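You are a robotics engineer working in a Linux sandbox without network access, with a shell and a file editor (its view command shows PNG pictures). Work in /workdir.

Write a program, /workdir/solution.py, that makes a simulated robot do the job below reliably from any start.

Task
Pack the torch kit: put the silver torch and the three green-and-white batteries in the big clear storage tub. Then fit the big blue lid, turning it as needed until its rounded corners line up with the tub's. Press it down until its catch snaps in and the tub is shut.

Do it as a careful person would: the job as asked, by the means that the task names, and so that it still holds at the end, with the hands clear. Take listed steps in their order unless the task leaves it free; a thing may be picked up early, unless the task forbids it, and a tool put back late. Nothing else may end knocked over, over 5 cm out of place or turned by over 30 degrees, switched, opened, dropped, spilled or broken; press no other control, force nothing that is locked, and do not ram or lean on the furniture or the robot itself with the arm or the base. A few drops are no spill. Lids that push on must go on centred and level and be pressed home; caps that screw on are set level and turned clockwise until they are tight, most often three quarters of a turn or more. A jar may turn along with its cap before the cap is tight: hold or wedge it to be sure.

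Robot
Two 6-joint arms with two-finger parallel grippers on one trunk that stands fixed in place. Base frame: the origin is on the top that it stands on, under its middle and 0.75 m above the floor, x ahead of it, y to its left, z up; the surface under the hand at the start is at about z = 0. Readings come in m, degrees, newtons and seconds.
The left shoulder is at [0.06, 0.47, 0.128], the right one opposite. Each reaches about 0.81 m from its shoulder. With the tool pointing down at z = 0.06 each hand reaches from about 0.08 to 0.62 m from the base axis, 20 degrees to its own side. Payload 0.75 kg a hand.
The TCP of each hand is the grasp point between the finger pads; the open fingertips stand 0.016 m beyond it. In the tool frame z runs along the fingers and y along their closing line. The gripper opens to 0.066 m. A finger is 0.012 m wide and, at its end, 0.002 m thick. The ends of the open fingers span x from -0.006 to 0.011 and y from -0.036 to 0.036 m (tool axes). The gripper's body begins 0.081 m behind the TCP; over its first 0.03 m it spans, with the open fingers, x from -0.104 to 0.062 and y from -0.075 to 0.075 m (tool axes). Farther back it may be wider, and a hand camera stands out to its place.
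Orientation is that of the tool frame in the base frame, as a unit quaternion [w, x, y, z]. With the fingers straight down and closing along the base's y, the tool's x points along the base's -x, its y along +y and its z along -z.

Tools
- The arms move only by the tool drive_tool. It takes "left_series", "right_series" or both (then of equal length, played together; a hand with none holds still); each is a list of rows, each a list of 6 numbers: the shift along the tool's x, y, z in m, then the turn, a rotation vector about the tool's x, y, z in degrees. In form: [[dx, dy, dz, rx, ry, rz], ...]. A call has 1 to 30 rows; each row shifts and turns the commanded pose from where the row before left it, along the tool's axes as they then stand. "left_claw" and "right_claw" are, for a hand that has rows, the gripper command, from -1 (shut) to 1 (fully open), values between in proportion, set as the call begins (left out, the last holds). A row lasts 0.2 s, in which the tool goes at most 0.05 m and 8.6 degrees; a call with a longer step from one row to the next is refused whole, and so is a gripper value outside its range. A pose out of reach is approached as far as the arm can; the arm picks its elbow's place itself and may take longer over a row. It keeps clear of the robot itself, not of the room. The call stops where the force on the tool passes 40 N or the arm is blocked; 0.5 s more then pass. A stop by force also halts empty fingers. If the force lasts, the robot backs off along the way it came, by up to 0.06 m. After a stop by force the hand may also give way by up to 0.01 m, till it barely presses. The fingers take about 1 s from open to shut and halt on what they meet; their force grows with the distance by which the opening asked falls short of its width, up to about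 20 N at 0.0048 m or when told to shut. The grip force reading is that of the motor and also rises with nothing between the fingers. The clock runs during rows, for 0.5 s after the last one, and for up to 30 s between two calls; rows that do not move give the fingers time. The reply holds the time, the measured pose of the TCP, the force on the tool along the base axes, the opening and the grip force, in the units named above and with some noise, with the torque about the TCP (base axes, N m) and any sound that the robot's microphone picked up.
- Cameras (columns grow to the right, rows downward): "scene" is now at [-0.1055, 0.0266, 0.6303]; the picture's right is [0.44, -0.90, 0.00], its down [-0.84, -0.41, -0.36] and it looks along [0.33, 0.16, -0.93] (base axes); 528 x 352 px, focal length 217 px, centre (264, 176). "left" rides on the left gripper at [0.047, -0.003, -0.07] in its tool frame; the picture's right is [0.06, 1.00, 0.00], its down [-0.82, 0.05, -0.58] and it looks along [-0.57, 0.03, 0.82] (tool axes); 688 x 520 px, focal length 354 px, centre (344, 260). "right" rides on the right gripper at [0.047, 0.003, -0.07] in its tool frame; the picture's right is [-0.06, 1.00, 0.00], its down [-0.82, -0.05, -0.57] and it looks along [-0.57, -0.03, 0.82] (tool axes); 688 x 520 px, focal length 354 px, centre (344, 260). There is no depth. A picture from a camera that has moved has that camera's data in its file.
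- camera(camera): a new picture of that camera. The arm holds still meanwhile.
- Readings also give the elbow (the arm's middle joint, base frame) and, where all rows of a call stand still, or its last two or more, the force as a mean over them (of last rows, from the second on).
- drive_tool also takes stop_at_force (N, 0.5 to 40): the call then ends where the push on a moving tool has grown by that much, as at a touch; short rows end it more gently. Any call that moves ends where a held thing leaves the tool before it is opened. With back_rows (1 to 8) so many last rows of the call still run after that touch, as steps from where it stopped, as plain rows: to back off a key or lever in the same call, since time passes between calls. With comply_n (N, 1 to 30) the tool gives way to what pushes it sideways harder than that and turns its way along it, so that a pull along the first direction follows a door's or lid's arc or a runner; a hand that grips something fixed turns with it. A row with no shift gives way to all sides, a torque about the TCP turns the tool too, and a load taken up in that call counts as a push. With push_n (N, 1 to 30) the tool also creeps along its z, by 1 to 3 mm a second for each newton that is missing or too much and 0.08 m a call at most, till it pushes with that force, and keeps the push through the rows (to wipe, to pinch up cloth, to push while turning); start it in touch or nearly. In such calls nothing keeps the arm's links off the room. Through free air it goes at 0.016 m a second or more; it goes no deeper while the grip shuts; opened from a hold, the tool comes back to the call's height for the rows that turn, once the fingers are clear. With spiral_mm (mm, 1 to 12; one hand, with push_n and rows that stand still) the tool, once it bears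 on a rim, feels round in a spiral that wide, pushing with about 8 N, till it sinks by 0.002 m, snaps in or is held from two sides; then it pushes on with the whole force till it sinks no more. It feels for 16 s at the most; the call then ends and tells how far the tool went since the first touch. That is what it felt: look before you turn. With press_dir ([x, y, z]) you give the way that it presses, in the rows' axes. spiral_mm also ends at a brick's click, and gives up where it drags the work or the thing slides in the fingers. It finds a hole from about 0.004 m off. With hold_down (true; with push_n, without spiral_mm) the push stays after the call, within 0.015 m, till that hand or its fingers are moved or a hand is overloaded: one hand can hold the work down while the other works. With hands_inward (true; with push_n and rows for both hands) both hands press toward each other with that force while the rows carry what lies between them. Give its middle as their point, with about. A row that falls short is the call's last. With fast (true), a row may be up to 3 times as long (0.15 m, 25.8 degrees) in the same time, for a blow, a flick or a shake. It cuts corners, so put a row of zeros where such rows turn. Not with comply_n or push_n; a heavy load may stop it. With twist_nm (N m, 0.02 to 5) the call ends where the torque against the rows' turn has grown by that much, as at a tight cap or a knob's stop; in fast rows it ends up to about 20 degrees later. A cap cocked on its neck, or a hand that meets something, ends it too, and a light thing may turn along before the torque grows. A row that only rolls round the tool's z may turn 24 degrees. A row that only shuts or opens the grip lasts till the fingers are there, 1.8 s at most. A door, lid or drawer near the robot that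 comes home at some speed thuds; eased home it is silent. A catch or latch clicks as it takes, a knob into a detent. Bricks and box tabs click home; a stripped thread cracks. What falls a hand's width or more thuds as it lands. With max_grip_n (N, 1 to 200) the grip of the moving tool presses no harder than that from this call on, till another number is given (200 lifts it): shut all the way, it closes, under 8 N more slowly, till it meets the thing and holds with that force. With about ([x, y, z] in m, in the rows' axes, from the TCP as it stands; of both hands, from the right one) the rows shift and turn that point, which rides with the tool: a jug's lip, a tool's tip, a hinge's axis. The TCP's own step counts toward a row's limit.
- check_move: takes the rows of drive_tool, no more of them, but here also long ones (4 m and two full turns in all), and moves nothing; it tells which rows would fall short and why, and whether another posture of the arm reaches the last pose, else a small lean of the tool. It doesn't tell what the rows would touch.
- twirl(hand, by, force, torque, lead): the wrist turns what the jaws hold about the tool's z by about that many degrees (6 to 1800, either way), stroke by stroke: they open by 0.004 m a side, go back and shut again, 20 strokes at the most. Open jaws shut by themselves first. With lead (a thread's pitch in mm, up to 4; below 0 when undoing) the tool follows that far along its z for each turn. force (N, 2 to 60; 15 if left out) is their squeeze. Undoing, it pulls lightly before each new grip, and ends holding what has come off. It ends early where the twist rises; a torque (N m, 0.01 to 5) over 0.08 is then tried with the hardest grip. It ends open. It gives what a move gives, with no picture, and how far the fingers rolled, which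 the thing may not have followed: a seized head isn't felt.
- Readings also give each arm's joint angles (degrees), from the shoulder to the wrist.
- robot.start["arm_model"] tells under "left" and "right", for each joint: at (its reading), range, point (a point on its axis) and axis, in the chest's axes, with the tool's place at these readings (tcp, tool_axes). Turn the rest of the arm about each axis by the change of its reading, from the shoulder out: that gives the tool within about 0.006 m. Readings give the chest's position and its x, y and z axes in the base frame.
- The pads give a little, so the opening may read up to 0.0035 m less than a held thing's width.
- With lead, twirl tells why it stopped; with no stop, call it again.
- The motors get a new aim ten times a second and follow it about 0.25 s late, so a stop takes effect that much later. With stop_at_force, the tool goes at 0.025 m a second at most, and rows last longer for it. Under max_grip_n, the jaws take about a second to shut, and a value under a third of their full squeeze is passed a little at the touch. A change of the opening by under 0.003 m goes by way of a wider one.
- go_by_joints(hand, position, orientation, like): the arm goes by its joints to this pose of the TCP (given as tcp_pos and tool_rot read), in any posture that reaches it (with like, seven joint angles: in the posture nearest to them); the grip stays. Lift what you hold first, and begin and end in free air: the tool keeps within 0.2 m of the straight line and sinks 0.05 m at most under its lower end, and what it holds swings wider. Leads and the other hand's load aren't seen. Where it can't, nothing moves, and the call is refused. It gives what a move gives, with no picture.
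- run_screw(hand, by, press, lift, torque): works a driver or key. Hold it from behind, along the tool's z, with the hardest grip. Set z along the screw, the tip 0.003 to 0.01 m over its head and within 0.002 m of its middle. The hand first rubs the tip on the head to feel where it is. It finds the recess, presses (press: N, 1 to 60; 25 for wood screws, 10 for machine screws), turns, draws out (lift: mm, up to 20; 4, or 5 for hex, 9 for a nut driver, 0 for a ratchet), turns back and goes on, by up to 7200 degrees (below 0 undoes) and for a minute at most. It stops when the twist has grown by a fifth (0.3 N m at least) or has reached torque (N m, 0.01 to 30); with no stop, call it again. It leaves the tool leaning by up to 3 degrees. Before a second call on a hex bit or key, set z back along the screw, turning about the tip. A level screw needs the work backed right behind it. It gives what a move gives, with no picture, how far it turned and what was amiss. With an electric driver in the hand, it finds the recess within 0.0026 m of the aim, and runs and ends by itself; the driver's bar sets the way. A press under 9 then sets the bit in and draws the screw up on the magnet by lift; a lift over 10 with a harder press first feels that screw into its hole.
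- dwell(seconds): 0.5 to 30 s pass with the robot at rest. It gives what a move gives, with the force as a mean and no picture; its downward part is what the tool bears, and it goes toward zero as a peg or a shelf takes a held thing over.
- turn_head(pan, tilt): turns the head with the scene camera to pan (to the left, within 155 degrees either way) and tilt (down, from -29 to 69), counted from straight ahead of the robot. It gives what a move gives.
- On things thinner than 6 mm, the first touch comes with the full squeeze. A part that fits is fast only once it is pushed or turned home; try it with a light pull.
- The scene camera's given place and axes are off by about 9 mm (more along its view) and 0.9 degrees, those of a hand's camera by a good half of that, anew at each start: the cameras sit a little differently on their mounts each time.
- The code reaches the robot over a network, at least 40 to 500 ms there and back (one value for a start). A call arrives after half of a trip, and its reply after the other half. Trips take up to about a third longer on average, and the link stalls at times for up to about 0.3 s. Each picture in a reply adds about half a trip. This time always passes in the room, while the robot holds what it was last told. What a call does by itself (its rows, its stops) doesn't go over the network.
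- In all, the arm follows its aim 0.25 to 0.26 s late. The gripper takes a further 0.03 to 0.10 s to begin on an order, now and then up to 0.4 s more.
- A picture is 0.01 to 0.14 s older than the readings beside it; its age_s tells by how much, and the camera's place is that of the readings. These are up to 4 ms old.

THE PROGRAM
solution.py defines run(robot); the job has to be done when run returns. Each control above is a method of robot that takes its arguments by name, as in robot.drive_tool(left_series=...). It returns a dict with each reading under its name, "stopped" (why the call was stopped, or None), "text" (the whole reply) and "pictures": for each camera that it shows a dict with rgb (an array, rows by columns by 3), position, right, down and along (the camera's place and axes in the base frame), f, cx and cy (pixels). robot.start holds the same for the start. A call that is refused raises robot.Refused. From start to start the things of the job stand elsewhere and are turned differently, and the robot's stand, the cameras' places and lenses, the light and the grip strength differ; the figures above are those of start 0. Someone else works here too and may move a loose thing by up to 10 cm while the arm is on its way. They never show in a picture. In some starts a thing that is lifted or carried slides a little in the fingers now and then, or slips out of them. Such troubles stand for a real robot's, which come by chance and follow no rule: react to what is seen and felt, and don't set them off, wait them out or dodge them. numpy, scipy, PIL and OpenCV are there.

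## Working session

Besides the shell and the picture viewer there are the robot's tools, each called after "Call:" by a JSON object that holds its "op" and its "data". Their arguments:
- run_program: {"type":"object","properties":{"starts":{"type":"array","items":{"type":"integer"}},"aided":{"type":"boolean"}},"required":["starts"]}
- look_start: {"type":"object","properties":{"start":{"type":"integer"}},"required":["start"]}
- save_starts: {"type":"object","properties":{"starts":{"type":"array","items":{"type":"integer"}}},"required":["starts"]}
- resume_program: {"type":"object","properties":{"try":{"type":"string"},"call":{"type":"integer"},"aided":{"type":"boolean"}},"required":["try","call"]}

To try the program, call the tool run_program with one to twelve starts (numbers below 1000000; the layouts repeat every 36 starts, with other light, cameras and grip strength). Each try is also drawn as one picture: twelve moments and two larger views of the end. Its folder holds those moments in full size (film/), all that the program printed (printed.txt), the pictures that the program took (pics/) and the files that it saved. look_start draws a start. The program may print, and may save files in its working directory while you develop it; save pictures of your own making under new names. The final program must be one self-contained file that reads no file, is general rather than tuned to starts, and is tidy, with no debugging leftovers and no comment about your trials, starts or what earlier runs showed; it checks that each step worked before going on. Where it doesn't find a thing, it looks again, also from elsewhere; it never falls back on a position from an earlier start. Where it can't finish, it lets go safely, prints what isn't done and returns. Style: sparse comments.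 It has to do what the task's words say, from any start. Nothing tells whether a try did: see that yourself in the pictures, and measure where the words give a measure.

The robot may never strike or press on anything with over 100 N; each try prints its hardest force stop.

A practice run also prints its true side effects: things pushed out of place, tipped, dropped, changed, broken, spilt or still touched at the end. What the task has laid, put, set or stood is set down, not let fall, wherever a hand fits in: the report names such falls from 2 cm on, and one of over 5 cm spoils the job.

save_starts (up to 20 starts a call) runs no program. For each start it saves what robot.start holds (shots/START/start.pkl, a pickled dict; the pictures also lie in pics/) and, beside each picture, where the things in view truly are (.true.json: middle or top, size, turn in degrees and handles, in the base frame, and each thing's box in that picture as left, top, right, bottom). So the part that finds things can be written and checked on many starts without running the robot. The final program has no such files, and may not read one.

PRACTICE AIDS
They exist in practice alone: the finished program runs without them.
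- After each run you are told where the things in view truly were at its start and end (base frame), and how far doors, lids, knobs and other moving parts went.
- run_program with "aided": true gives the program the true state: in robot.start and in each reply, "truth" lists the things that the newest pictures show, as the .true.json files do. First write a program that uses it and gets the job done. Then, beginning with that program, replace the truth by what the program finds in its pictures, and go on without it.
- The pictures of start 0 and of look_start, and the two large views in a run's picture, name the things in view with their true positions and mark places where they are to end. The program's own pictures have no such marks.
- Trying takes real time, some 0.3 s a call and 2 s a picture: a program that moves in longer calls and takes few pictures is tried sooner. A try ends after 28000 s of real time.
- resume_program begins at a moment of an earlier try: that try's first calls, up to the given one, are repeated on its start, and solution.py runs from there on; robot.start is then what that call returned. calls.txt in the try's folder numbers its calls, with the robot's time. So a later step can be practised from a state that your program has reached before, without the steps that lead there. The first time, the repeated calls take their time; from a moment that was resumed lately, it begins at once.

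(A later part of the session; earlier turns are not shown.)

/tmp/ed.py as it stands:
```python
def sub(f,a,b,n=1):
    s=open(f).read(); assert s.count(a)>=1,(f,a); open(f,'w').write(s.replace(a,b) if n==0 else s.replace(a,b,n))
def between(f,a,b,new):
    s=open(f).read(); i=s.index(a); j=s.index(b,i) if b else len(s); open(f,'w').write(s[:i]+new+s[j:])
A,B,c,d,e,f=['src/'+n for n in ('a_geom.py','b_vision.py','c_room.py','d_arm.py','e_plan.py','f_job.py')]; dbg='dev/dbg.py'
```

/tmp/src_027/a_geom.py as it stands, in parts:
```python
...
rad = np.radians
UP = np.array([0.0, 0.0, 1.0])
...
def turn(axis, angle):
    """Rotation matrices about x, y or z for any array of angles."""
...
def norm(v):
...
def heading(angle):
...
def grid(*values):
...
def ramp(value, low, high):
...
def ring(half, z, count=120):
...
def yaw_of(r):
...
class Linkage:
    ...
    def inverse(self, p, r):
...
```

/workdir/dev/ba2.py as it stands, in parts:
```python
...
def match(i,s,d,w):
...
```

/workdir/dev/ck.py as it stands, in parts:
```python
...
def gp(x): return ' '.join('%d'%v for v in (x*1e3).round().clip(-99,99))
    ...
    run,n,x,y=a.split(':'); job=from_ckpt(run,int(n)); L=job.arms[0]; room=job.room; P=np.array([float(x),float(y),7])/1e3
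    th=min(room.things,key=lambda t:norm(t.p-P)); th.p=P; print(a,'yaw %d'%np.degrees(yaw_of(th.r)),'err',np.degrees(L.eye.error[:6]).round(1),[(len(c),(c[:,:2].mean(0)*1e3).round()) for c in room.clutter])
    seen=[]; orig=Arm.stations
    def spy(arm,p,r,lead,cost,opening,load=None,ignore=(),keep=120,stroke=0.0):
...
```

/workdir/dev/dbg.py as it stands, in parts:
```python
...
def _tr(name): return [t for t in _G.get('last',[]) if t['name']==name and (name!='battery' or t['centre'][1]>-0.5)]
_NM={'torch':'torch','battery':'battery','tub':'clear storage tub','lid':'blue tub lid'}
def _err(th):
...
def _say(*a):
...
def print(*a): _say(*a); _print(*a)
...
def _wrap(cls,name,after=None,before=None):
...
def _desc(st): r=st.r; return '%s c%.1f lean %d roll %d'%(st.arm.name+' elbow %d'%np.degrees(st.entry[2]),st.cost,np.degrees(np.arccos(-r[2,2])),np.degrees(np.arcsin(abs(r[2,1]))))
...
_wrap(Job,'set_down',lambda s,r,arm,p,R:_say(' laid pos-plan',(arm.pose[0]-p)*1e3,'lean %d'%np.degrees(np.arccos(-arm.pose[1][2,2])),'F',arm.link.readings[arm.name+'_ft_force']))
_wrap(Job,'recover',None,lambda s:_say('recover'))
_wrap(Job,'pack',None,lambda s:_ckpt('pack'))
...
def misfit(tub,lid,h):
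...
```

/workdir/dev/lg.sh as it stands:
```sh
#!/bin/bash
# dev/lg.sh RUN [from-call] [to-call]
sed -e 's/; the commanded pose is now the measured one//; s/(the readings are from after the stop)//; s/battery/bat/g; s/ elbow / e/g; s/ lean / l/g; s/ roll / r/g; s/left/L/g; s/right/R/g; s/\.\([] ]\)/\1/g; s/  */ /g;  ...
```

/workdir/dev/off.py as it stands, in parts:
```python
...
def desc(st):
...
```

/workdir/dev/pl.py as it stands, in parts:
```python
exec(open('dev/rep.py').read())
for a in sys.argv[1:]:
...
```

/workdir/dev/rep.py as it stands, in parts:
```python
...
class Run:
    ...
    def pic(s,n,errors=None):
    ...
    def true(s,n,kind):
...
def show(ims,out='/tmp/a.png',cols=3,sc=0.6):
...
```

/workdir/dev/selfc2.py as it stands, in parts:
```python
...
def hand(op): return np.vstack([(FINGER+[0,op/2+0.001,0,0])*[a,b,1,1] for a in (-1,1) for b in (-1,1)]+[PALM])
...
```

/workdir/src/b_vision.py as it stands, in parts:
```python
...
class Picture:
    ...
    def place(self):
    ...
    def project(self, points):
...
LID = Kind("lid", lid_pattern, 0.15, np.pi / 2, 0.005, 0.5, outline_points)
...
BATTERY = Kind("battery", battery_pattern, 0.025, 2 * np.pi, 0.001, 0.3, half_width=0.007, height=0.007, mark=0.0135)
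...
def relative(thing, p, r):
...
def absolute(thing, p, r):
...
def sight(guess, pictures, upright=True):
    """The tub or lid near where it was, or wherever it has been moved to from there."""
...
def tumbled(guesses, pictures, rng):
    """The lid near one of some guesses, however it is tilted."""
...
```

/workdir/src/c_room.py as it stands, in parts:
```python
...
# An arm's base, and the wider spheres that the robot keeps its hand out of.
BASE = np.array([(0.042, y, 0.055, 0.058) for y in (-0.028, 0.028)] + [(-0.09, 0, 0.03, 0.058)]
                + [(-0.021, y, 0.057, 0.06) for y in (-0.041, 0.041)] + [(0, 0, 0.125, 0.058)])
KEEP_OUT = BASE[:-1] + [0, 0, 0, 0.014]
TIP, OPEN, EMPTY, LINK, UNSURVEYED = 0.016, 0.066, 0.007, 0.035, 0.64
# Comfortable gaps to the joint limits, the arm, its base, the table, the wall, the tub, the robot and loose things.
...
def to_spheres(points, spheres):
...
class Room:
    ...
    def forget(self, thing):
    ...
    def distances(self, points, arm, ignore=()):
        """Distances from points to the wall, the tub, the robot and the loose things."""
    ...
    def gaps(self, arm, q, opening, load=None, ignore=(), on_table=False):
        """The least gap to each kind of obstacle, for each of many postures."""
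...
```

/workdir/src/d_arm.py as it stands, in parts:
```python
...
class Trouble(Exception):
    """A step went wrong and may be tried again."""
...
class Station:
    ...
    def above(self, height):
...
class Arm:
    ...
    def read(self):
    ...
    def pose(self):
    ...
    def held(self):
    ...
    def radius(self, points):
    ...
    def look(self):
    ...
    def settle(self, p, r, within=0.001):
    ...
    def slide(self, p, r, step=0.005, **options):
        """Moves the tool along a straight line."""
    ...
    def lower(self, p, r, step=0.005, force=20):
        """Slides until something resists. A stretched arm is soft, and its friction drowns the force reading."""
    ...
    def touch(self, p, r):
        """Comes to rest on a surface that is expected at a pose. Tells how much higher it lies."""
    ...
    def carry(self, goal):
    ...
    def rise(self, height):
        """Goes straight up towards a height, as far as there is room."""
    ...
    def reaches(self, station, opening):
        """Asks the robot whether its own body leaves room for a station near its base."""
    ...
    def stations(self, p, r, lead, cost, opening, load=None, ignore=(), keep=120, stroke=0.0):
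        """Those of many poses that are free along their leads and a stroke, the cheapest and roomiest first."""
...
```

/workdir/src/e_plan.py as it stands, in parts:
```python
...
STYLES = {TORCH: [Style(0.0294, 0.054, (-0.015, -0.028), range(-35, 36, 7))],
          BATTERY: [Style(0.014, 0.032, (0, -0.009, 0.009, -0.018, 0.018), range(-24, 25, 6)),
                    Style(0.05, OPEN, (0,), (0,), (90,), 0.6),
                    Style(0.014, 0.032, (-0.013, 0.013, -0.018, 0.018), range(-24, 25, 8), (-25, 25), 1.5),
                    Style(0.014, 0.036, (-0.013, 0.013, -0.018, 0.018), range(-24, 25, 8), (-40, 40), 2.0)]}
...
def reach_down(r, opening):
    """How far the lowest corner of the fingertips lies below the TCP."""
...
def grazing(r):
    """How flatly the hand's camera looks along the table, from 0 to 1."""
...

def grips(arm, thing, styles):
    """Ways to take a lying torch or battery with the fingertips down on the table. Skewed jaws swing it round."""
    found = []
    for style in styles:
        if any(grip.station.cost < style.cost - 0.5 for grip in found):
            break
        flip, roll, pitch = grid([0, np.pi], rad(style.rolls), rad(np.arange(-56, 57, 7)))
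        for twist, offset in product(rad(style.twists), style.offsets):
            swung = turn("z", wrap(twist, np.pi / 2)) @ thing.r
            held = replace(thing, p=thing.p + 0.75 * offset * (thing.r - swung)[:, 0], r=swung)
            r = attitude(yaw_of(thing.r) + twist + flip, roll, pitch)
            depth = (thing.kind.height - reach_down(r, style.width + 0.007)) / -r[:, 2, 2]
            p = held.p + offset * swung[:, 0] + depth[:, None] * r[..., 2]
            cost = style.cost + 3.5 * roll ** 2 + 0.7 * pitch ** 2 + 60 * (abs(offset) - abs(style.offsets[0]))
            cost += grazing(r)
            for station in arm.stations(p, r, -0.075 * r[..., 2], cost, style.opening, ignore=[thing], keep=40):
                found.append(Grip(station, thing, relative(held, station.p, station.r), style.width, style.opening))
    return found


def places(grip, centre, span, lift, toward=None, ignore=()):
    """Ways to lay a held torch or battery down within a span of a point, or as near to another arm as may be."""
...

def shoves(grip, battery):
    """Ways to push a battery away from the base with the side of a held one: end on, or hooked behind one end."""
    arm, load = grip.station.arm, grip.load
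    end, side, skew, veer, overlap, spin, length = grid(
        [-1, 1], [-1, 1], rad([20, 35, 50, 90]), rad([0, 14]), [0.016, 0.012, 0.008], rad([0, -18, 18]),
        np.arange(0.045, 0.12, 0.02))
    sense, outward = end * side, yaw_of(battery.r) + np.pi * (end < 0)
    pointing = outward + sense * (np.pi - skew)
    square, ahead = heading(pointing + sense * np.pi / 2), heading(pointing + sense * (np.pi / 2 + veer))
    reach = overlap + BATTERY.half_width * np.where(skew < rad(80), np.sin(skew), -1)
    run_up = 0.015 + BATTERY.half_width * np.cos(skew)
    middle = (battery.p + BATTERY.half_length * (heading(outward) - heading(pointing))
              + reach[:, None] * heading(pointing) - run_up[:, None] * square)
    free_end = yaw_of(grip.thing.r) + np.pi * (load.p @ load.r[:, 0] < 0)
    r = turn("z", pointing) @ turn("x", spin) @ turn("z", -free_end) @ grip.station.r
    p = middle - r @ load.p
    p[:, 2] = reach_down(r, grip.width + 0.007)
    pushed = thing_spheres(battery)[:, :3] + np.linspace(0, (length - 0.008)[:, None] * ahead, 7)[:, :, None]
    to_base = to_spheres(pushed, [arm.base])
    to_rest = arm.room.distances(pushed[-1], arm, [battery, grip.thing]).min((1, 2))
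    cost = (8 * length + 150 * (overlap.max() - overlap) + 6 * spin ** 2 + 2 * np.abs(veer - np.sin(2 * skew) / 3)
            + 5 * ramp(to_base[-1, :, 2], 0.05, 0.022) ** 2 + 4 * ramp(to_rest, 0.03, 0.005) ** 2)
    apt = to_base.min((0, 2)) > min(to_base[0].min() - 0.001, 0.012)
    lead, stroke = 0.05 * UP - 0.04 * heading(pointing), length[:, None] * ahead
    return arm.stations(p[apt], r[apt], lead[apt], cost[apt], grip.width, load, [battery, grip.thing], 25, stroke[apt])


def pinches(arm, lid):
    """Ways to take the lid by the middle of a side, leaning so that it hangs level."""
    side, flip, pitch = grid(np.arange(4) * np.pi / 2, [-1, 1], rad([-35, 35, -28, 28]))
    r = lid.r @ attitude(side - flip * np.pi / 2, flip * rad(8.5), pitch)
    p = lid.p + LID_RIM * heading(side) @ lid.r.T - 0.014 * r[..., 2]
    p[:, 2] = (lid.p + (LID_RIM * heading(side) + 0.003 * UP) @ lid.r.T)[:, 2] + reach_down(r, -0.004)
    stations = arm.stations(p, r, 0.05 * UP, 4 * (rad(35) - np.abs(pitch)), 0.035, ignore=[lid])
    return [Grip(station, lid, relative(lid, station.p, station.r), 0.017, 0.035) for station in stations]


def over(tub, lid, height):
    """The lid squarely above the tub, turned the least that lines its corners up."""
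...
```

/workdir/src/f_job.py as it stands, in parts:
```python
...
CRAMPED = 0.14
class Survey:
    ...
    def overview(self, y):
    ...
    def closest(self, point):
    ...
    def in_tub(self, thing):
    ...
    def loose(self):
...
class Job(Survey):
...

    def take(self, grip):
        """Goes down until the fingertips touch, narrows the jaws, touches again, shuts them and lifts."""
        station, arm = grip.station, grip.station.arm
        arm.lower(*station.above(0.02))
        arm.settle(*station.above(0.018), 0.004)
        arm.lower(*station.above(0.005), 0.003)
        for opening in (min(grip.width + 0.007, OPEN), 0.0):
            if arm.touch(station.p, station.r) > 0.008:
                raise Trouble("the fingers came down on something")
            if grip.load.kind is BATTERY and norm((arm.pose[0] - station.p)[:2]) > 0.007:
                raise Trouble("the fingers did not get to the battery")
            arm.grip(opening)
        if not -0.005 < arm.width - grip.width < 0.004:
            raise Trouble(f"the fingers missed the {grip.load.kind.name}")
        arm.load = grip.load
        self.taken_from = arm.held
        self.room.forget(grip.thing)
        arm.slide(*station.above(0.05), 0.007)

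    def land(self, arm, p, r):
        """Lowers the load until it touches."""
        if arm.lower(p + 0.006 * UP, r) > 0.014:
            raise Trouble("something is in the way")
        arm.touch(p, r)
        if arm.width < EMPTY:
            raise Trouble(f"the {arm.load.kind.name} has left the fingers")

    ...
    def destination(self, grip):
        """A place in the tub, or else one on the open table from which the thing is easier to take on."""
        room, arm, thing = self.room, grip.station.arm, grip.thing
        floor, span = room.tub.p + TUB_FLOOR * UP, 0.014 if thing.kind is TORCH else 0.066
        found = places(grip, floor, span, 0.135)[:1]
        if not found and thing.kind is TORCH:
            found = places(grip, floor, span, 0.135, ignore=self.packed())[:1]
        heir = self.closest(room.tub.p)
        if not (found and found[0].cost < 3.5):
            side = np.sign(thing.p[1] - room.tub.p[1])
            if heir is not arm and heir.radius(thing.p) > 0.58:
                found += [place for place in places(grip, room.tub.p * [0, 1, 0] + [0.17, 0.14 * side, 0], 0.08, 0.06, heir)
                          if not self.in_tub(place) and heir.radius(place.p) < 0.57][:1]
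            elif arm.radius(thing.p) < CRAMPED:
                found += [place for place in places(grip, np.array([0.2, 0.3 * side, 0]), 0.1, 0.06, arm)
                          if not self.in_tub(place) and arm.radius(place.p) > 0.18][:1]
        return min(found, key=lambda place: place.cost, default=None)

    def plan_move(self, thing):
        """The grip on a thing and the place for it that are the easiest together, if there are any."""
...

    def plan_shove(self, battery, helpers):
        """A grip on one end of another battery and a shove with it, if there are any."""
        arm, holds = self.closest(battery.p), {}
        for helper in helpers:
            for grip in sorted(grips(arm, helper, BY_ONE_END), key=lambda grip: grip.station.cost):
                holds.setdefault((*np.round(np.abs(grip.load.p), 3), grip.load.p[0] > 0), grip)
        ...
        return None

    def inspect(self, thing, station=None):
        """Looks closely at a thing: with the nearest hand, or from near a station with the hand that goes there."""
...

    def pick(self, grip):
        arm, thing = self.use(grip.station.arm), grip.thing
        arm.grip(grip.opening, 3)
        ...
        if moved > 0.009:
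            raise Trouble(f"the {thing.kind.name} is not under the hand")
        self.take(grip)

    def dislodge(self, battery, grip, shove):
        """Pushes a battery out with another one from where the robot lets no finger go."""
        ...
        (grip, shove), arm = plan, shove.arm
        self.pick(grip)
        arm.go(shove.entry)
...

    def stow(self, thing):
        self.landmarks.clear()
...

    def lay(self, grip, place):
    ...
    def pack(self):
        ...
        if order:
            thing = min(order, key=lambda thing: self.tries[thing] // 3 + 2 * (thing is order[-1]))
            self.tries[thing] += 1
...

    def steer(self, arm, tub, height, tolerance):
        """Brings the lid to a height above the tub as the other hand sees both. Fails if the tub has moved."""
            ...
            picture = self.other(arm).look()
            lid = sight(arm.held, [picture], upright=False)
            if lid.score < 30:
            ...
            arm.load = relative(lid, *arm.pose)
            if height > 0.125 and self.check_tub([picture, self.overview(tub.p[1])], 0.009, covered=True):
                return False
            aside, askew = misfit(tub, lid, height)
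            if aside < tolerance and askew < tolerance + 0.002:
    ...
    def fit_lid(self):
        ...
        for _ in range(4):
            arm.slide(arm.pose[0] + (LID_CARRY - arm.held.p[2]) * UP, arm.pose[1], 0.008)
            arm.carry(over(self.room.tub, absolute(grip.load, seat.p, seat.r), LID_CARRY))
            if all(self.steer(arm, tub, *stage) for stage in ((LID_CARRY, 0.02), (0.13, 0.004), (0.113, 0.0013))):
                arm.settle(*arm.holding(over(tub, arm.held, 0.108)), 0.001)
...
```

View /tmp/a.png

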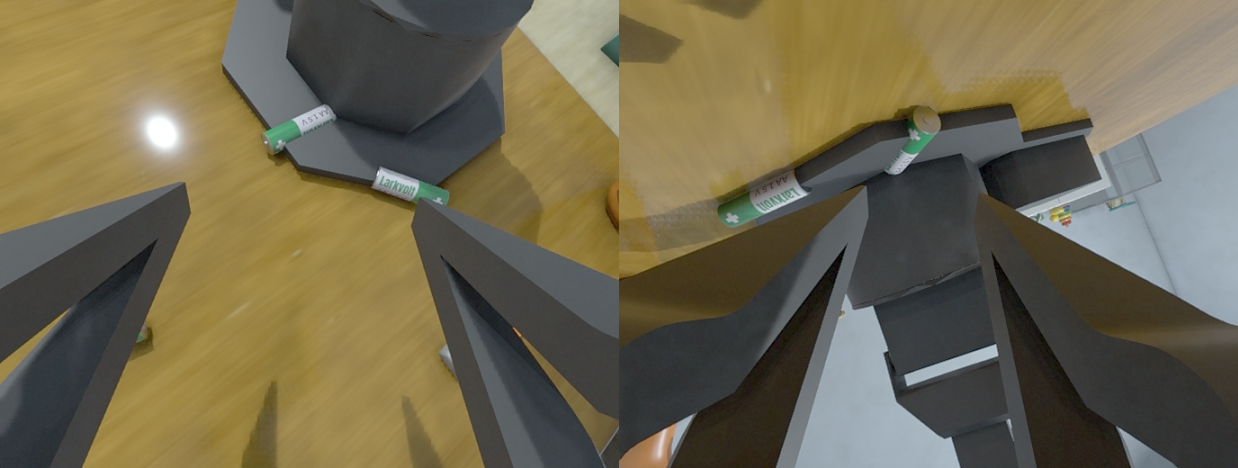

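```bash
cd /workdir && cat > dev/sh.py <<'E'
exec(open('dev/rep.py').read())
import re
for run in sys.argv[1:]:
    R=Run(run); L=open('runs/%s/log.txt'%run).read().split('\n'); last=None
    for i,l in enumerate(L):
        m=re.match(r'\[ *\d+ #(\d+)\] +(\w+)(.*)',l)
        if not m: continue
        n=int(m[1])
        if m[2]=='shove' and 'None' not in l: last=(n,m[3]); 
        if m[2]=='laid' and last:
            near=lambda k:sorted([t for t in R.P[k]['truth'] if t['name']=='battery' and norm(np.array(t['centre'][:2])-[.06,.47])<.19],key=lambda t:norm(np.array(t['centre'][:2])-[.06,.47]))
            a=max(k for k in R.P if k<=last[0] and R.P[k]['cam']=='left'); b=min([k for k in R.P if k>n and R.P[k]['cam']=='left'] or [a])
            f=lambda T:[(round(t['centre'][0]*1e3),round(t['centre'][1]*1e3),round(t['yaw'])) for t in T]
            print(run,n,re.sub(r"array|\.(?=[,\]])|'| +(?= )|left|elbow|lean|roll",'',last[1]),f(near(a)),'->',f(near(b))); last=None
E
python dev/sh.py 028_start{4,5,11,13,25,35}; for s in 4 13; do W=200 dev/lg.sh 028_start$s | grep -A30 pinch | head -24; done
```

```text
028_start4 135  (  95 c0.9  35  0,   117 c3.1  35  0, ([ 22, 333, 17]), ([-105, -9, 0])) [(-1, 387, 116)] -> [(-41, 397, 42)]
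028_start4 196  (  114 c0.3  7  0,   125 c1.0  7  0, ([-92, 370, 17]), ([ 77, -72, 0])) [(-41, 397, 42)] -> [(-41, 397, 42)]
028_start5 141  (  124 c0.1  14  0,   126 c2.8  22  18, ([ 58, 327, 20]), ([ 59, -27, 0])) [(160, 449, 52), (96, 374, 59), (145, 337, -82)] -> [(160, 449, 52), (116, 371, 100), (145, 338, -80)]
028_start5 211  (  129 c0.1  7  0,   128 c0.8  7  0, ([110, 316, 17]), ([82, 21, 0])) [(160, 449, 52), (116, 371, 100), (145, 338, -80)] -> [(160, 449, 52), (140, 387, 153), (145, 338, -78)]
028_start11 132  (  120 c0.1  7  0,   124 c1.8  19  18, ([201, 385, 20]), ([-42, -50, 0])) [(140, 388, 37)] -> [(95, 349, 37)]
028_start11 181  (  115 c0.2  14  0,   123 c1.1  22  18, ([158, 343, 20]), ([-38, -25, 0])) [(95, 349, 37)] -> [(62, 327, 35)]
028_start13 139  (  119 c0.4  21  0,   124 c3.3  21  0, ([204, 449, 17]), ([-14, -84, 0])) [(153, 427, 67)] -> [(128, 370, 54)]
028_start13 192  (  123 c0.1  14  0,   127 c0.6  14  0, ([ 99, 331, 17]), ([ 44, -11, 0])) [(128, 370, 54)] -> [(153, 367, 96)]
028_start25 135  (  139 c0.4  21  0,   123 c2.7  27  18, ([202, 427, 20]), ([ -9, -64, 0])) [(147, 410, 29), (186, 500, -20)] -> [(133, 375, -29), (186, 500, -20)]
028_start25 191  (  127 c0.2  7  0,   127 c0.7  7  0, ([186, 354, 17]), ([-34, -30, 0])) [(133, 375, -29), (186, 500, -20)] -> [(113, 363, -71), (186, 500, -20)]
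028_start35 198  (  137 c0.4  21  0,   123 c2.4  27  18, ([200, 447, 20]), ([ 2, -65, 0])) [(77, 397, -103), (154, 421, 37)] -> [(77, 397, -103), (147, 384, -19)]
028_start35 248  (  132 c0.2  14  0,   122 c0.5  14  0, ([204, 378, 17]), ([-19, -41, 0])) [(77, 397, -103), (147, 384, -19)] -> [(77, 397, -103), (132, 366, -60)]
[652 #299] pinch R e120 c0.2 l35 r8 [121.7 -8.4 19.4] seat R e66 c0.9 l35 r8 [121.7 -8 119.4]
[667 #303] reference [0.3 -0 -2 ] [-0.2 -0.5 0.5] 226.0
[697 #319] took w 0.0160 from-plan [1.9 3.5 4.4] lid at [191 -276 49] err [8.9 -6.7 14 ] yaw 0.3 sc 114.00
[709 #324] Setback: the lid is not seen in the hand
[738 #335] laid pos-plan [0.7 -2.8 3.4] l35 F [-5.6, 0.3, -1.2]
[762 #343] locate lid at [191 -270 0] err [5.6 -4.6 0 ] yaw -0.5 sc 132.00 tilt 0 [{'name': 'blue tub lid', 'centre': [0.185, -0.265, 0.007], 'size': [0.257, 0.257, 0.014], 'yaw': -93.0, 'tilt': 0, 'f
[762 #343] pinch R e121 c0.1 l35 r8 [121 -15.4 19.4] seat R e66 c0.9 l35 r8 [121.7 -8 119.4]
[778 #349] reference [1.5 0.9 -1.5] [0.3 -0.6 0.4] 274.0
[805 #364] took w 0.0152 from-plan [1.6 0.3 0.9] lid at [190 -271 49] err [8.4 -6.8 11.8] yaw 1.9 sc 132.00
[818 #371] misfit 0.165 [14.8 34.8] seen [-0.5 12.1 152.8] tw [9.3 -5.4 -3.1] sc 65/274 TRUE [1 12 152] yaw -3 tilt 11
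[820 #374] misfit 0.165 [3 3.6] seen [0.8 0.2 168.1] tw [-0.2 0.1 -0.4] sc 53/274 TRUE [3 1 167] yaw 0 tilt 0
[825 #380] misfit 0.13 [1.5 1.8] seen [-2 -1.9 129.1] tw [-0.3 -0.3 0.2] sc 58/274 TRUE [-1 -1 129] yaw 0 tilt 0
[831 #385] misfit 0.113 [0.8 1.4] seen [-0.8 -0.1 113.5] tw [0.2 0.3 -0.4] sc 65/274 TRUE [0 1 113] yaw 0 tilt 0
[840 #393] laid pos-plan [0.8 2.6 -4.7] l29 F [-3.7, -6.4, 5.6]
[843 #395] misfit 0.1 [3.9 2.5] seen [-3.3 0.7 99.2] tw [0.3 -0.7 1 ] sc 80/207 TRUE [0 0 100] yaw 1 tilt 0
[862 #403] press 22 [186.6 21.2 123.1] [1.3, 0.2, 2.0]
[866 #404] ['heard: snap']
[868 #405] press 32 [185.9 19.1 125.5] [-5.6, -17.1, -4.0]
[877 #409] misfit 0.1 [6.1 0.6] seen [-2.1 5 99.8] tw [0.1 -0.2 1.2] sc 94/207 TRUE [0 0 99] yaw 1 tilt 0
[886 #412] The tub is shut.
[886 #412] end
[683 #300] pinch R e125 c0.5 l35 r8 [8.9 -121.6 19.4] seat R e78 c0.3 l35 r8 [4 -121.9 119.4]
[692 #304] reference [1.4 -1.9 -2.4] [0.2 0 0.5] 240.0
[714 #319] took w 0.0109 from-plan [-1.7 0.9 -0.1] lid at [188 -276 49] err [1.2 1.6 -18.1] yaw 0.5 sc 112.00
[716 #320] drive trouble stopped in row 7 (R hand): the held thing L the tool aim [11 -7.2 112 13 107.5 8.2] read [11 0.3 122.6 11.8 90.4 4 ] rows 15 pos [197.7 -399.9 107.6]
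[716 #320] Setback: stopped in row 7 (R hand): the held thing L the tool
[739 #330] locate lid at [236 -252 0] err [3.7 -6 0 ] yaw 0.7 sc 136.00 tilt 0 [{'name': 'blue tub lid', 'centre': [0.232, -0.246, 0.007], 'size': [0.257, 0.257, 0.014], 'yaw': -90.0, 'tilt': 0, 'foot
[739 #330] pinch R e118 c0.8 l29 r8 [8 -121.7 19.8] seat R e80 c0.3 l29 r8 [2.5 -122 119.8]
[755 #336] tub moved 7.9 tub at [187 17 -0] err [7.8 -2.5 -0 ] yaw 0.5 sc 267.00
[755 #336] reference [0.1 0.2 0.1] [0.4 -0.6 -0.1] 256.0
[784 #353] took w 0.0164 from-plan [-1.4 2.4 1.4] lid at [236 -254 49] err [2.3 -0.1 1.9] yaw 0.6 sc 136.00
[797 #359] misfit 0.165 [6.9 2.9] seen [3.8 -4.3 166.5] tw [-0.6 0.3 0.7] sc 54/256 TRUE [6 0 167] yaw 0 tilt 1
[801 #364] misfit 0.13 [1.7 2.1] seen [-1.7 0.2 129.1] tw [-0.2 0.5 -1.2] sc 60/256 TRUE [0 2 129] yaw 0 tilt 0
[803 #366] misfit 0.113 [0.9 0.4] seen [-1.1 -0 112.9] tw [0.1 -0.2 0.5] sc 67/256 TRUE [0 1 113] yaw 1 tilt 0
[814 #375] laid pos-plan [0.3 -2.9 1.1] l28 F [0.0, -0.1, 0.4]
[816 #377] misfit 0.1 [4.3 1.6] seen [-1.5 -3.9 100.1] tw [0.4 -0.6 0.2] sc 78/267 TRUE [0 -1 100] yaw 1 tilt 0
[832 #382] ['heard: snap']
[841 #387] press 22 [185 20.3 123.6] [0.9, 4.8, 3.7]
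[848 #391] misfit 0.1 [4 0.4] seen [-1.7 3.6 99.8] tw [-0.1 0 -0 ] sc 64/267 TRUE [0 0 100] yaw 1 tilt 0
[855 #393] The tub is shut.
[855 #393] end
```

```bash
cd /workdir && cat > /tmp/t.py <<'E'
exec(open('dev/rep.py').read())
ims=[]
for run,ns in (('028_start4',(324,371)),('027_start33',(275,239)),('028_start13',(307,308,309))):
    R=Run(run)
    for n in ns:
        if n in R.P and R.P[n]['cam']!='scene':
            im=(255*(np.array(R.P[n]['data']['rgb'])/255)**.6).astype(np.uint8).copy(); pic=R.pic(n); print(run,n,R.P[n]['cam'],[t for t in R.P[n]['truth'] if t['name']=='blue tub lid'])
            for t in R.true(n,LID):
                for q in pic.project(ring(.1285,.003)@t.r.T+t.p): cv2.circle(im,tuple(int(v) for v in np.clip(q,-9,999)),1,(255,0,0),-1)
            ims.append(im)
show(ims,cols=3,sc=.7)
E
python /tmp/t.py;  python dev/pl.py 028_start13:309-320 028_start4:309-320 | sed 's/\.\([] ]\)/\1/g; s/  */ /g; s/dq.*F/F/; s/ko.*[0-9] //'
```

```text
028_start4 324 left [{'name': 'blue tub lid', 'centre': [0.183, 0.03, 0.154], 'size': [0.257, 0.257, 0.014], 'yaw': -91.0, 'tilt': 15, 'foot_top_z': [0.104, 0.205]}]
027_start33 275 left [{'name': 'blue tub lid', 'centre': [0.289, -0.137, 0.166], 'size': [0.257, 0.257, 0.014], 'yaw': -92.0, 'tilt': 11, 'foot_top_z': [0.128, 0.204]}]
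028_start13 307 right [{'name': 'blue tub lid', 'centre': [0.185, -0.27, 0.007], 'size': [0.257, 0.257, 0.014], 'yaw': -90.0, 'tilt': 0, 'foot_top_z': [0.0, 0.014]}]
028_start13
310 r6 20 aim [ 195 -398 39] to [ 195 -397 39] F [0 1 5] w35.0 
311 r5 20 aim [ 195 -398 24] to [ 195 -397 24] F [1 0 6] w35.0 
312 r5 13 aim [ 196 -399 16] to [ 196 -398 20] F [4 0 6] w34.8 (right hand):
313 r2 13 aim [ 201 -397 17] to [ 196 -398 20] F [1 2 1] w34.9 (right hand):
314 r2 aim [ 196 -398 20] to [ 195 -398 20] F [-1 -1 -2] w34.6 
315 r5 aim [ 196 -398 20] to [ 196 -397 20] F [ 3 0 -3] w24.1 
316 r2 13 aim [ 200 -397 17] to [ 197 -397 19] F [-8 -2 9] w24.1 
317 r2 aim [ 197 -397 19] to [ 197 -397 19] F [ 4 -2 0] w24.1 
318 r5 aim [ 197 -397 19] to [ 196 -396 19] F [-0 -0 0] w16.5 
319 r8 aim [ 200 -398 75] to [ 197 -398 68] F [ -1 4 -19] w10.9 
320 r15 aim [ 196 -398 191] to [ 198 -400 108] F [ 1 -1 8] w0.1 (right hand):
028_start4
309 r7 20 aim [ 312 -286 39] to [ 313 -284 40] F [3 1 6] w34.8 
310 r6 20 aim [ 311 -284 24] to [ 312 -283 25] F [ 5 -3 10] w34.7 
311 r5 13 aim [ 312 -286 16] to [ 312 -284 24] F [-3 -2 2] w34.2 (right hand):
312 r5 13 aim [ 311 -284 16] to [ 312 -283 24] F [-3 -1 1] w34.9 (right hand):
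313 r2 aim [ 312 -283 24] to [ 312 -283 25] F [-4 -2 1] w35.0 
314 r5 aim [ 312 -283 24] to [ 312 -283 24] F [-1 -1 -0] w23.8 
315 r5 13 aim [ 312 -286 16] to [ 314 -283 24] F [4 1 0] w23.9 (right hand):
316 r4 13 aim [ 312 -286 16] to [ 314 -283 24] F [-2 -1 -0] w23.8 (right hand):
317 r2 aim [ 314 -283 24] to [ 314 -283 24] F [-3 -0 -1] w23.9 
318 r5 aim [ 314 -283 24] to [ 314 -283 24] F [-1 -0 0] w16.1 
319 r7 aim [ 317 -285 81] to [ 312 -285 70] F [ -1 1 -11] w16.0 
320 r15 aim [ 312 -287 198] to [ 312 -286 189] F [ -1 2 -11] w15.6 
```

View /tmp/a.png

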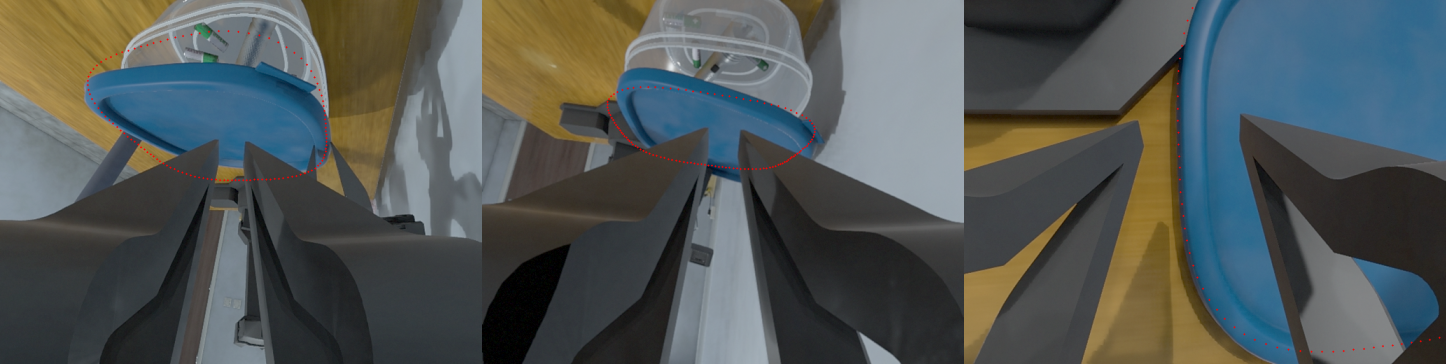

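```bash
cd /workdir && cat > /tmp/e4.py <<'E'
exec(open('/tmp/ed.py').read())
between(c,"BASE = np.array",'TIP, OPEN','''BASE = np.array([(0.042, y, 0.055, 0.057) for y in (-0.028, 0.028)] + [(-0.09, 0, 0.03, 0.057)]
                + [(-0.021, y, 0.058, 0.058) for y in (-0.041, 0.041)] + [(0, 0, 0.125, 0.057)])
KEEP_OUT = BASE[:-1] + [0, 0, 0, 0.015]
''')
sub(e,'def grips(arm, thing, styles):','def grips(arm, thing, styles, stroke=0.0):')
sub(e,'''            cost = style.cost + 3.5 * roll ** 2 + 0.7 * pitch ** 2 + 60 * (abs(offset) - abs(style.offsets[0]))
            cost += grazing(r)
            for station in arm.stations(p, r, -0.075 * r[..., 2], cost, style.opening, ignore=[thing], keep=40):''','''            cost = (style.cost + 3.5 * roll ** 2 + 0.7 * pitch ** 2 + 20 * (roll * pitch) ** 2 + grazing(r)
                    + 60 * (abs(offset) - abs(style.offsets[0])))
            for station in arm.stations(p, r, -0.075 * r[..., 2], cost, style.opening, None, [thing], 40, stroke):''')
between(e,'def shoves(','def pinches','''def shoves(grip, battery):
    """Ways to push a battery away from the base with the side of a held one: end on, or hooked behind one end."""
    arm, load = grip.station.arm, grip.load
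    end, side, skew, veer, overlap, spin, length = grid(
        [-1, 1], [-1, 1], rad([-10, 5, 20, 35, 50, 90]), rad([-10, 0, 14]), [0.016, 0.012, 0.008],
        rad([0, -12, 12, -24, 24]), [0.032, 0.045, 0.065, 0.09])
    sense, outward, end_on = end * side, yaw_of(battery.r) + np.pi * (end < 0), skew > rad(80)
    pointing, angle = outward + sense * (np.pi - skew), np.pi / 2 + skew - veer
    pushed_end, ahead = battery.p + BATTERY.half_length * heading(outward), heading(outward - sense * angle)
    reach = overlap + BATTERY.half_width * np.where(end_on, -1, np.sin(skew))
    run_up = 0.015 + BATTERY.half_width * np.cos(skew) + overlap * np.maximum(-np.sin(skew), 0)
    middle = (pushed_end + (reach - BATTERY.half_length)[:, None] * heading(pointing)
              - run_up[:, None] * heading(pointing + sense * np.pi / 2))
    free_end = yaw_of(grip.thing.r) + np.pi * (load.p @ load.r[:, 0] < 0)
    r = turn("z", pointing) @ turn("x", spin) @ turn("z", -free_end) @ grip.station.r
    p = middle - r @ load.p
    p[:, 2] = reach_down(r, grip.width + 0.007)

    # Pushed end on, a battery slides along its axis; hooked, it trails after its end.
    way = np.linspace(0, np.minimum(length - 0.008, np.where(end_on, overlap / (np.abs(veer) + 0.01), 0.055)), 6)
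    swing = np.where(end_on, 0, angle - 2 * np.arctan(np.tan(angle / 2) * np.exp(-way / 0.057)))
    ends = pushed_end + way[..., None] * np.where(end_on[:, None], -heading(outward), ahead)
    points = ends - np.array([0.005, 0.025, 0.045])[:, None, None, None] * heading(outward - sense * swing)
    to_base = to_spheres(points, [arm.base])
    to_rest = arm.room.distances(points[:, -1], arm, [battery, grip.thing])[..., [0, 1, 3]].min((0, 2))
    cost = (6 * length + 150 * (overlap.max() - overlap) + 6 * spin ** 2 + 3 * ramp(to_rest, 0.03, 0.005) ** 2
            + 2 * np.abs(angle - np.where(end_on, np.pi, rad(105)))
            + 5 * ramp(to_base[1, -1] + to_base[:, -1].max(0), 0.1, 0.04) ** 2)
    apt = (to_base.min((0, 1)) > min(to_base[:, 0].min() - 0.004, 0.008)) & (angle > rad(89))
    lead, stroke = 0.05 * UP - 0.04 * heading(pointing), length[:, None] * ahead
    return arm.stations(p[apt], r[apt], lead[apt], cost[apt], grip.width, load, [battery, grip.thing], 90, stroke[apt])


''')
between(f,'        if not (found and found[0].cost < 3.5):','        return min(found, key','''        if not (found and found[0].cost < 3.5) and heir is not arm and heir.radius(thing.p) > 0.58:
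            between = np.array([0.17, room.tub.p[1] + 0.14 * np.sign(thing.p[1] - room.tub.p[1]), 0])
            found += [place for place in places(grip, between, 0.08, 0.06, heir)
                      if not self.in_tub(place) and heir.radius(place.p) < 0.57][:1]
''')
sub(f,'A place in the tub, or else one on the open table from which the thing is easier to take on.','A place in the tub, or else one on the table from which the other arm can go on.')
between(f,'    def take(self','    def land','''    def close_on(self, grip, opening):
        """Goes down until the fingertips touch, narrows the jaws, touches again and closes them."""
        station, arm = grip.station, grip.station.arm
        arm.lower(*station.above(0.02))
        arm.settle(*station.above(0.018), 0.004)
        arm.lower(*station.above(0.005), 0.003)
        for width in (min(grip.width + 0.007, OPEN), opening):
            if arm.touch(station.p, station.r) > 0.008:
                raise Trouble("the fingers came down on something")
            if grip.load.kind is BATTERY and norm((arm.pose[0] - station.p)[:2]) > 0.008:
                raise Trouble("the fingers did not get to the battery")
            arm.grip(width)

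    def take(self, grip):
        arm = grip.station.arm
        self.close_on(grip, 0.0)
        if not -0.005 < arm.width - grip.width < 0.004:
            raise Trouble(f"the fingers missed the {grip.load.kind.name}")
        arm.load = grip.load
        self.taken_from = arm.held
        self.room.forget(grip.thing)
        arm.slide(*grip.station.above(0.05), 0.007)

''')
sub(f,'''    def pick(self, grip):
        arm, thing''','''    def approach(self, grip):
        """Goes to the entry of a grip and corrects it by what the hand sees from there."""
        arm, thing''')
sub(f,'''            raise Trouble(f"the {thing.kind.name} is not under the hand")
        self.take(grip)
''','''            raise Trouble(f"the {thing.kind.name} is not under the hand")
        return grip
''')
sub(f,'self.pick(grip)','self.take(self.approach(grip))')
sub(f,'''    def plan_shove(''','''    def plan_drag(self, battery):
        arm = self.closest(battery.p)
        outward = (battery.p - arm.linkage.shoulder) * [1, 1, 0] / arm.radius(battery.p)
        options = sorted(grips(arm, battery, STYLES[BATTERY], 0.035 * outward), key=lambda grip: grip.station.cost)
        return next((grip for grip in options[:12] if arm.reaches(grip.station, grip.opening)), None)

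    def plan_shove(''')
between(f,'    def stow(self','    def lay','''    def drag(self, battery, grip):
        """Draws a battery out along the table with a light pinch that would not bear it."""
        self.inspect(battery, grip.station)
        grip = self.plan_drag(battery)
        if not grip:
            raise Trouble("no way to draw the battery out")
        self.close_on(self.approach(grip), grip.width - 0.002)
        arm, stroke = grip.station.arm, grip.station.stroke
        battery.p = battery.p + stroke
        arm.slide(arm.pose[0] + stroke + 0.001 * UP, arm.pose[1], 0.004)
        arm.grip(min(grip.width + 0.012, OPEN), 4)
        arm.slide(arm.pose[0] + 0.05 * UP, arm.pose[1])

    def extricate(self, battery):
        """Moves a battery away from an arm's base if it is hard to take there. Tells whether it did."""
        grip = self.plan_drag(battery)
        if grip and grip.station.cost + self.tries[battery, "take"] < 2.8:
            self.tries[battery, "take"] += 1
            return False
        plan = self.plan_shove(battery, [t for t in self.loose() if t.kind is BATTERY and t is not battery])
        if plan and (not grip or plan[1].cost + self.tries[battery, "shove"]
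                     < grip.station.cost + 2 * self.tries[battery, "drag"]):
            self.tries[battery, "shove"] += 1
            self.shove(battery, *plan)
        elif grip:
            self.tries[battery, "drag"] += 1
            self.drag(battery, grip)
        return bool(plan or grip)

    def stow(self, thing):
        self.landmarks.clear()
        arm = self.inspect(thing)
        if thing.kind is BATTERY and arm.radius(thing.p) < CRAMPED and self.extricate(thing):
            return
        plan = self.plan_move(thing)
        if plan and plan[0].station.arm is not arm:
            self.inspect(thing, plan[0].station)
            plan = self.plan_move(thing)
        if not plan:
            raise Trouble(f"no way to move the {thing.kind.name}")
        self.take(self.approach(plan[0]))
        plan[1].arm.rise(0.16)
        self.lay(*plan)

''')
sub(f,'def dislodge(','def shove(')
sub(f,'self.tries[thing] // 3 + 2 * (thing is order[-1])','self.tries[thing] // 4 + 2 * (thing is order[-1])')
# the lid in the hand
sub(f,'''    def steer(self''','''    def sight_held(self, arm, pictures):
        """Brings up to date how the lid hangs in the hand."""
        lid = sight(arm.held, pictures, upright=False)
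        if lid.score < 45 * len(pictures):
            lid = tumbled([lid, arm.held], pictures, self.rng)
        if lid.score < 30:
            raise Trouble("the lid is not seen in the hand")
        arm.load = relative(lid, *arm.pose)

    def steer(self''')
between(f,'            lid = sight(arm.held, [picture], upright=False)','            if height > 0.125','''            self.sight_held(arm, [picture])
''')
sub(f,'aside, askew = misfit(tub, lid, height)','aside, askew = misfit(tub, arm.held, height)')
sub(f,'''arm.pose[1], 0.008)
            arm.carry(over(''','''arm.pose[1], 0.008)
            self.sight_held(arm, [arm.look(), self.overview(arm.held.p[1])])
            arm.carry(over(''')
sub(dbg,"_wrap(Job,'recover'","""_wrap(Job,'plan_drag',lambda s,r,*a:_say(' drag?',r and (_desc(r.station),r.opening)))
_wrap(Job,'drag',lambda s,r,b,g:_say(' dragged'))
_wrap(Job,'sight_held',lambda s,r,arm,P:len(P)>1 and _say(' held',_err(arm.held),'tilt %.0f'%np.degrees(np.arccos(arm.held.r[2,2])),'true',[t['tilt'] for t in _tr(_NM['lid'])],'w %.4f'%arm.width))
_wrap(Job,'recover'""")
between('dev/ck.py','    seen=[]; orig',None,'''    t0=time.time(); w=job.plan_shove(th,[t for t in job.loose() if t.kind is BATTERY and t is not th])
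    if w:
        g,S=w; t=absolute(g.load,S.p,S.r); u=S.stroke/norm(S.stroke); sh=np.vstack([np.linspace(0,w,9) for w in (S.lead,S.stroke)])
        print('  shove',desc(g.station),desc(S),'skew %d'%np.degrees(np.arccos(min(1,abs(t.r[:,0]@th.r[:,0])))),(S.p*1e3).round(),(S.stroke*1e3).round(),gp(room.gaps(L,L.linkage.inverse(S.p+sh,S.r),g.width,g.load,[th,g.thing],True).min(0)),'%.0fs'%(time.time()-t0))
    g=job.plan_drag(th)
    if g: print('  grip',desc(g.station),g.opening,gp(room.gaps(L,L.linkage.inverse(g.station.p,g.station.r)[None],g.opening,None,[th],True)[0]))
''')
sub('dev/ck.py',",'err',np.degrees(L.eye.error[:6]).round(1),[(len(c),(c[:,:2].mean(0)*1e3).round()) for c in room.clutter]",'')
E
python /tmp/e4.py; python dev/ck.py 028_start0:91:158:464 028_start1:106:45:390 028_start5:150:159:449 028_start35:90:83:384 028_start35:145:79:397 | sed 's/\.\([] ]\)/\1/g; s/  */ /g'
```

```text
028_start0:91:158:464 yaw 138
028_start1:106:45:390 yaw 9
 shove l c2.3 e109 l14 r 0 l c13.0 e124 l27 r24 skew 90 [ 8 342 21] [32 -3 0] 99 29 3 59 99 93 5 99 3s
028_start5:150:159:449 yaw 50
 shove l c2.4 e120 l21 r 0 l c6.8 e124 l21 r 0 skew 90 [211 457 17] [-14 -29 0] 17 26 9 71 38 99 18 14 5s
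028_start35:90:83:384 yaw -95
 shove l c0.5 e138 l21 r 0 l c3.2 e125 l24 r12 skew 20 [ 69 329 19] [65 1 0] 23 25 20 71 99 73 16 38 13s
 grip l c8.3 e116 l47 r24 0.032 99 38 4 16 99 62 22 15
028_start35:145:79:397 yaw -102
 shove l c0.8 e142 l27 r 0 l c10.3 e120 l30 r12 skew 4 [ 86 330 19] [-31 10 0] 99 21 5 61 99 67 9 52 13s
```

```bash
cd /workdir; ls; wc -l src/*.py dev/dbg.py; cat mk.sh; cat /tmp/ed.py
```

```text
dev
mk.sh
pics
runs
shots
solution.py
src
start0
  160 src/a_geom.py
  425 src/b_vision.py
  149 src/c_room.py
  294 src/d_arm.py
  166 src/e_plan.py
  608 src/f_job.py
  116 dev/dbg.py
 1918 total
#!/bin/bash
cd /workdir; cat src/*.py > solution.py
if [ "$1" != final ]; then cat dev/dbg.py >> solution.py; if [ -n "$1" ]; then cat $1 >> solution.py; fi; fi
python -c "import solution" && wc -l solution.py
def sub(f,a,b,n=1):
    s=open(f).read(); assert s.count(a)>=1,(f,a); open(f,'w').write(s.replace(a,b) if n==0 else s.replace(a,b,n))
def between(f,a,b,new):
    s=open(f).read(); i=s.index(a); j=s.index(b,i) if b else len(s); open(f,'w').write(s[:i]+new+s[j:])
A,B,c,d,e,f=['src/'+n for n in ('a_geom.py','b_vision.py','c_room.py','d_arm.py','e_plan.py','f_job.py')]; dbg='dev/dbg.py'
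```

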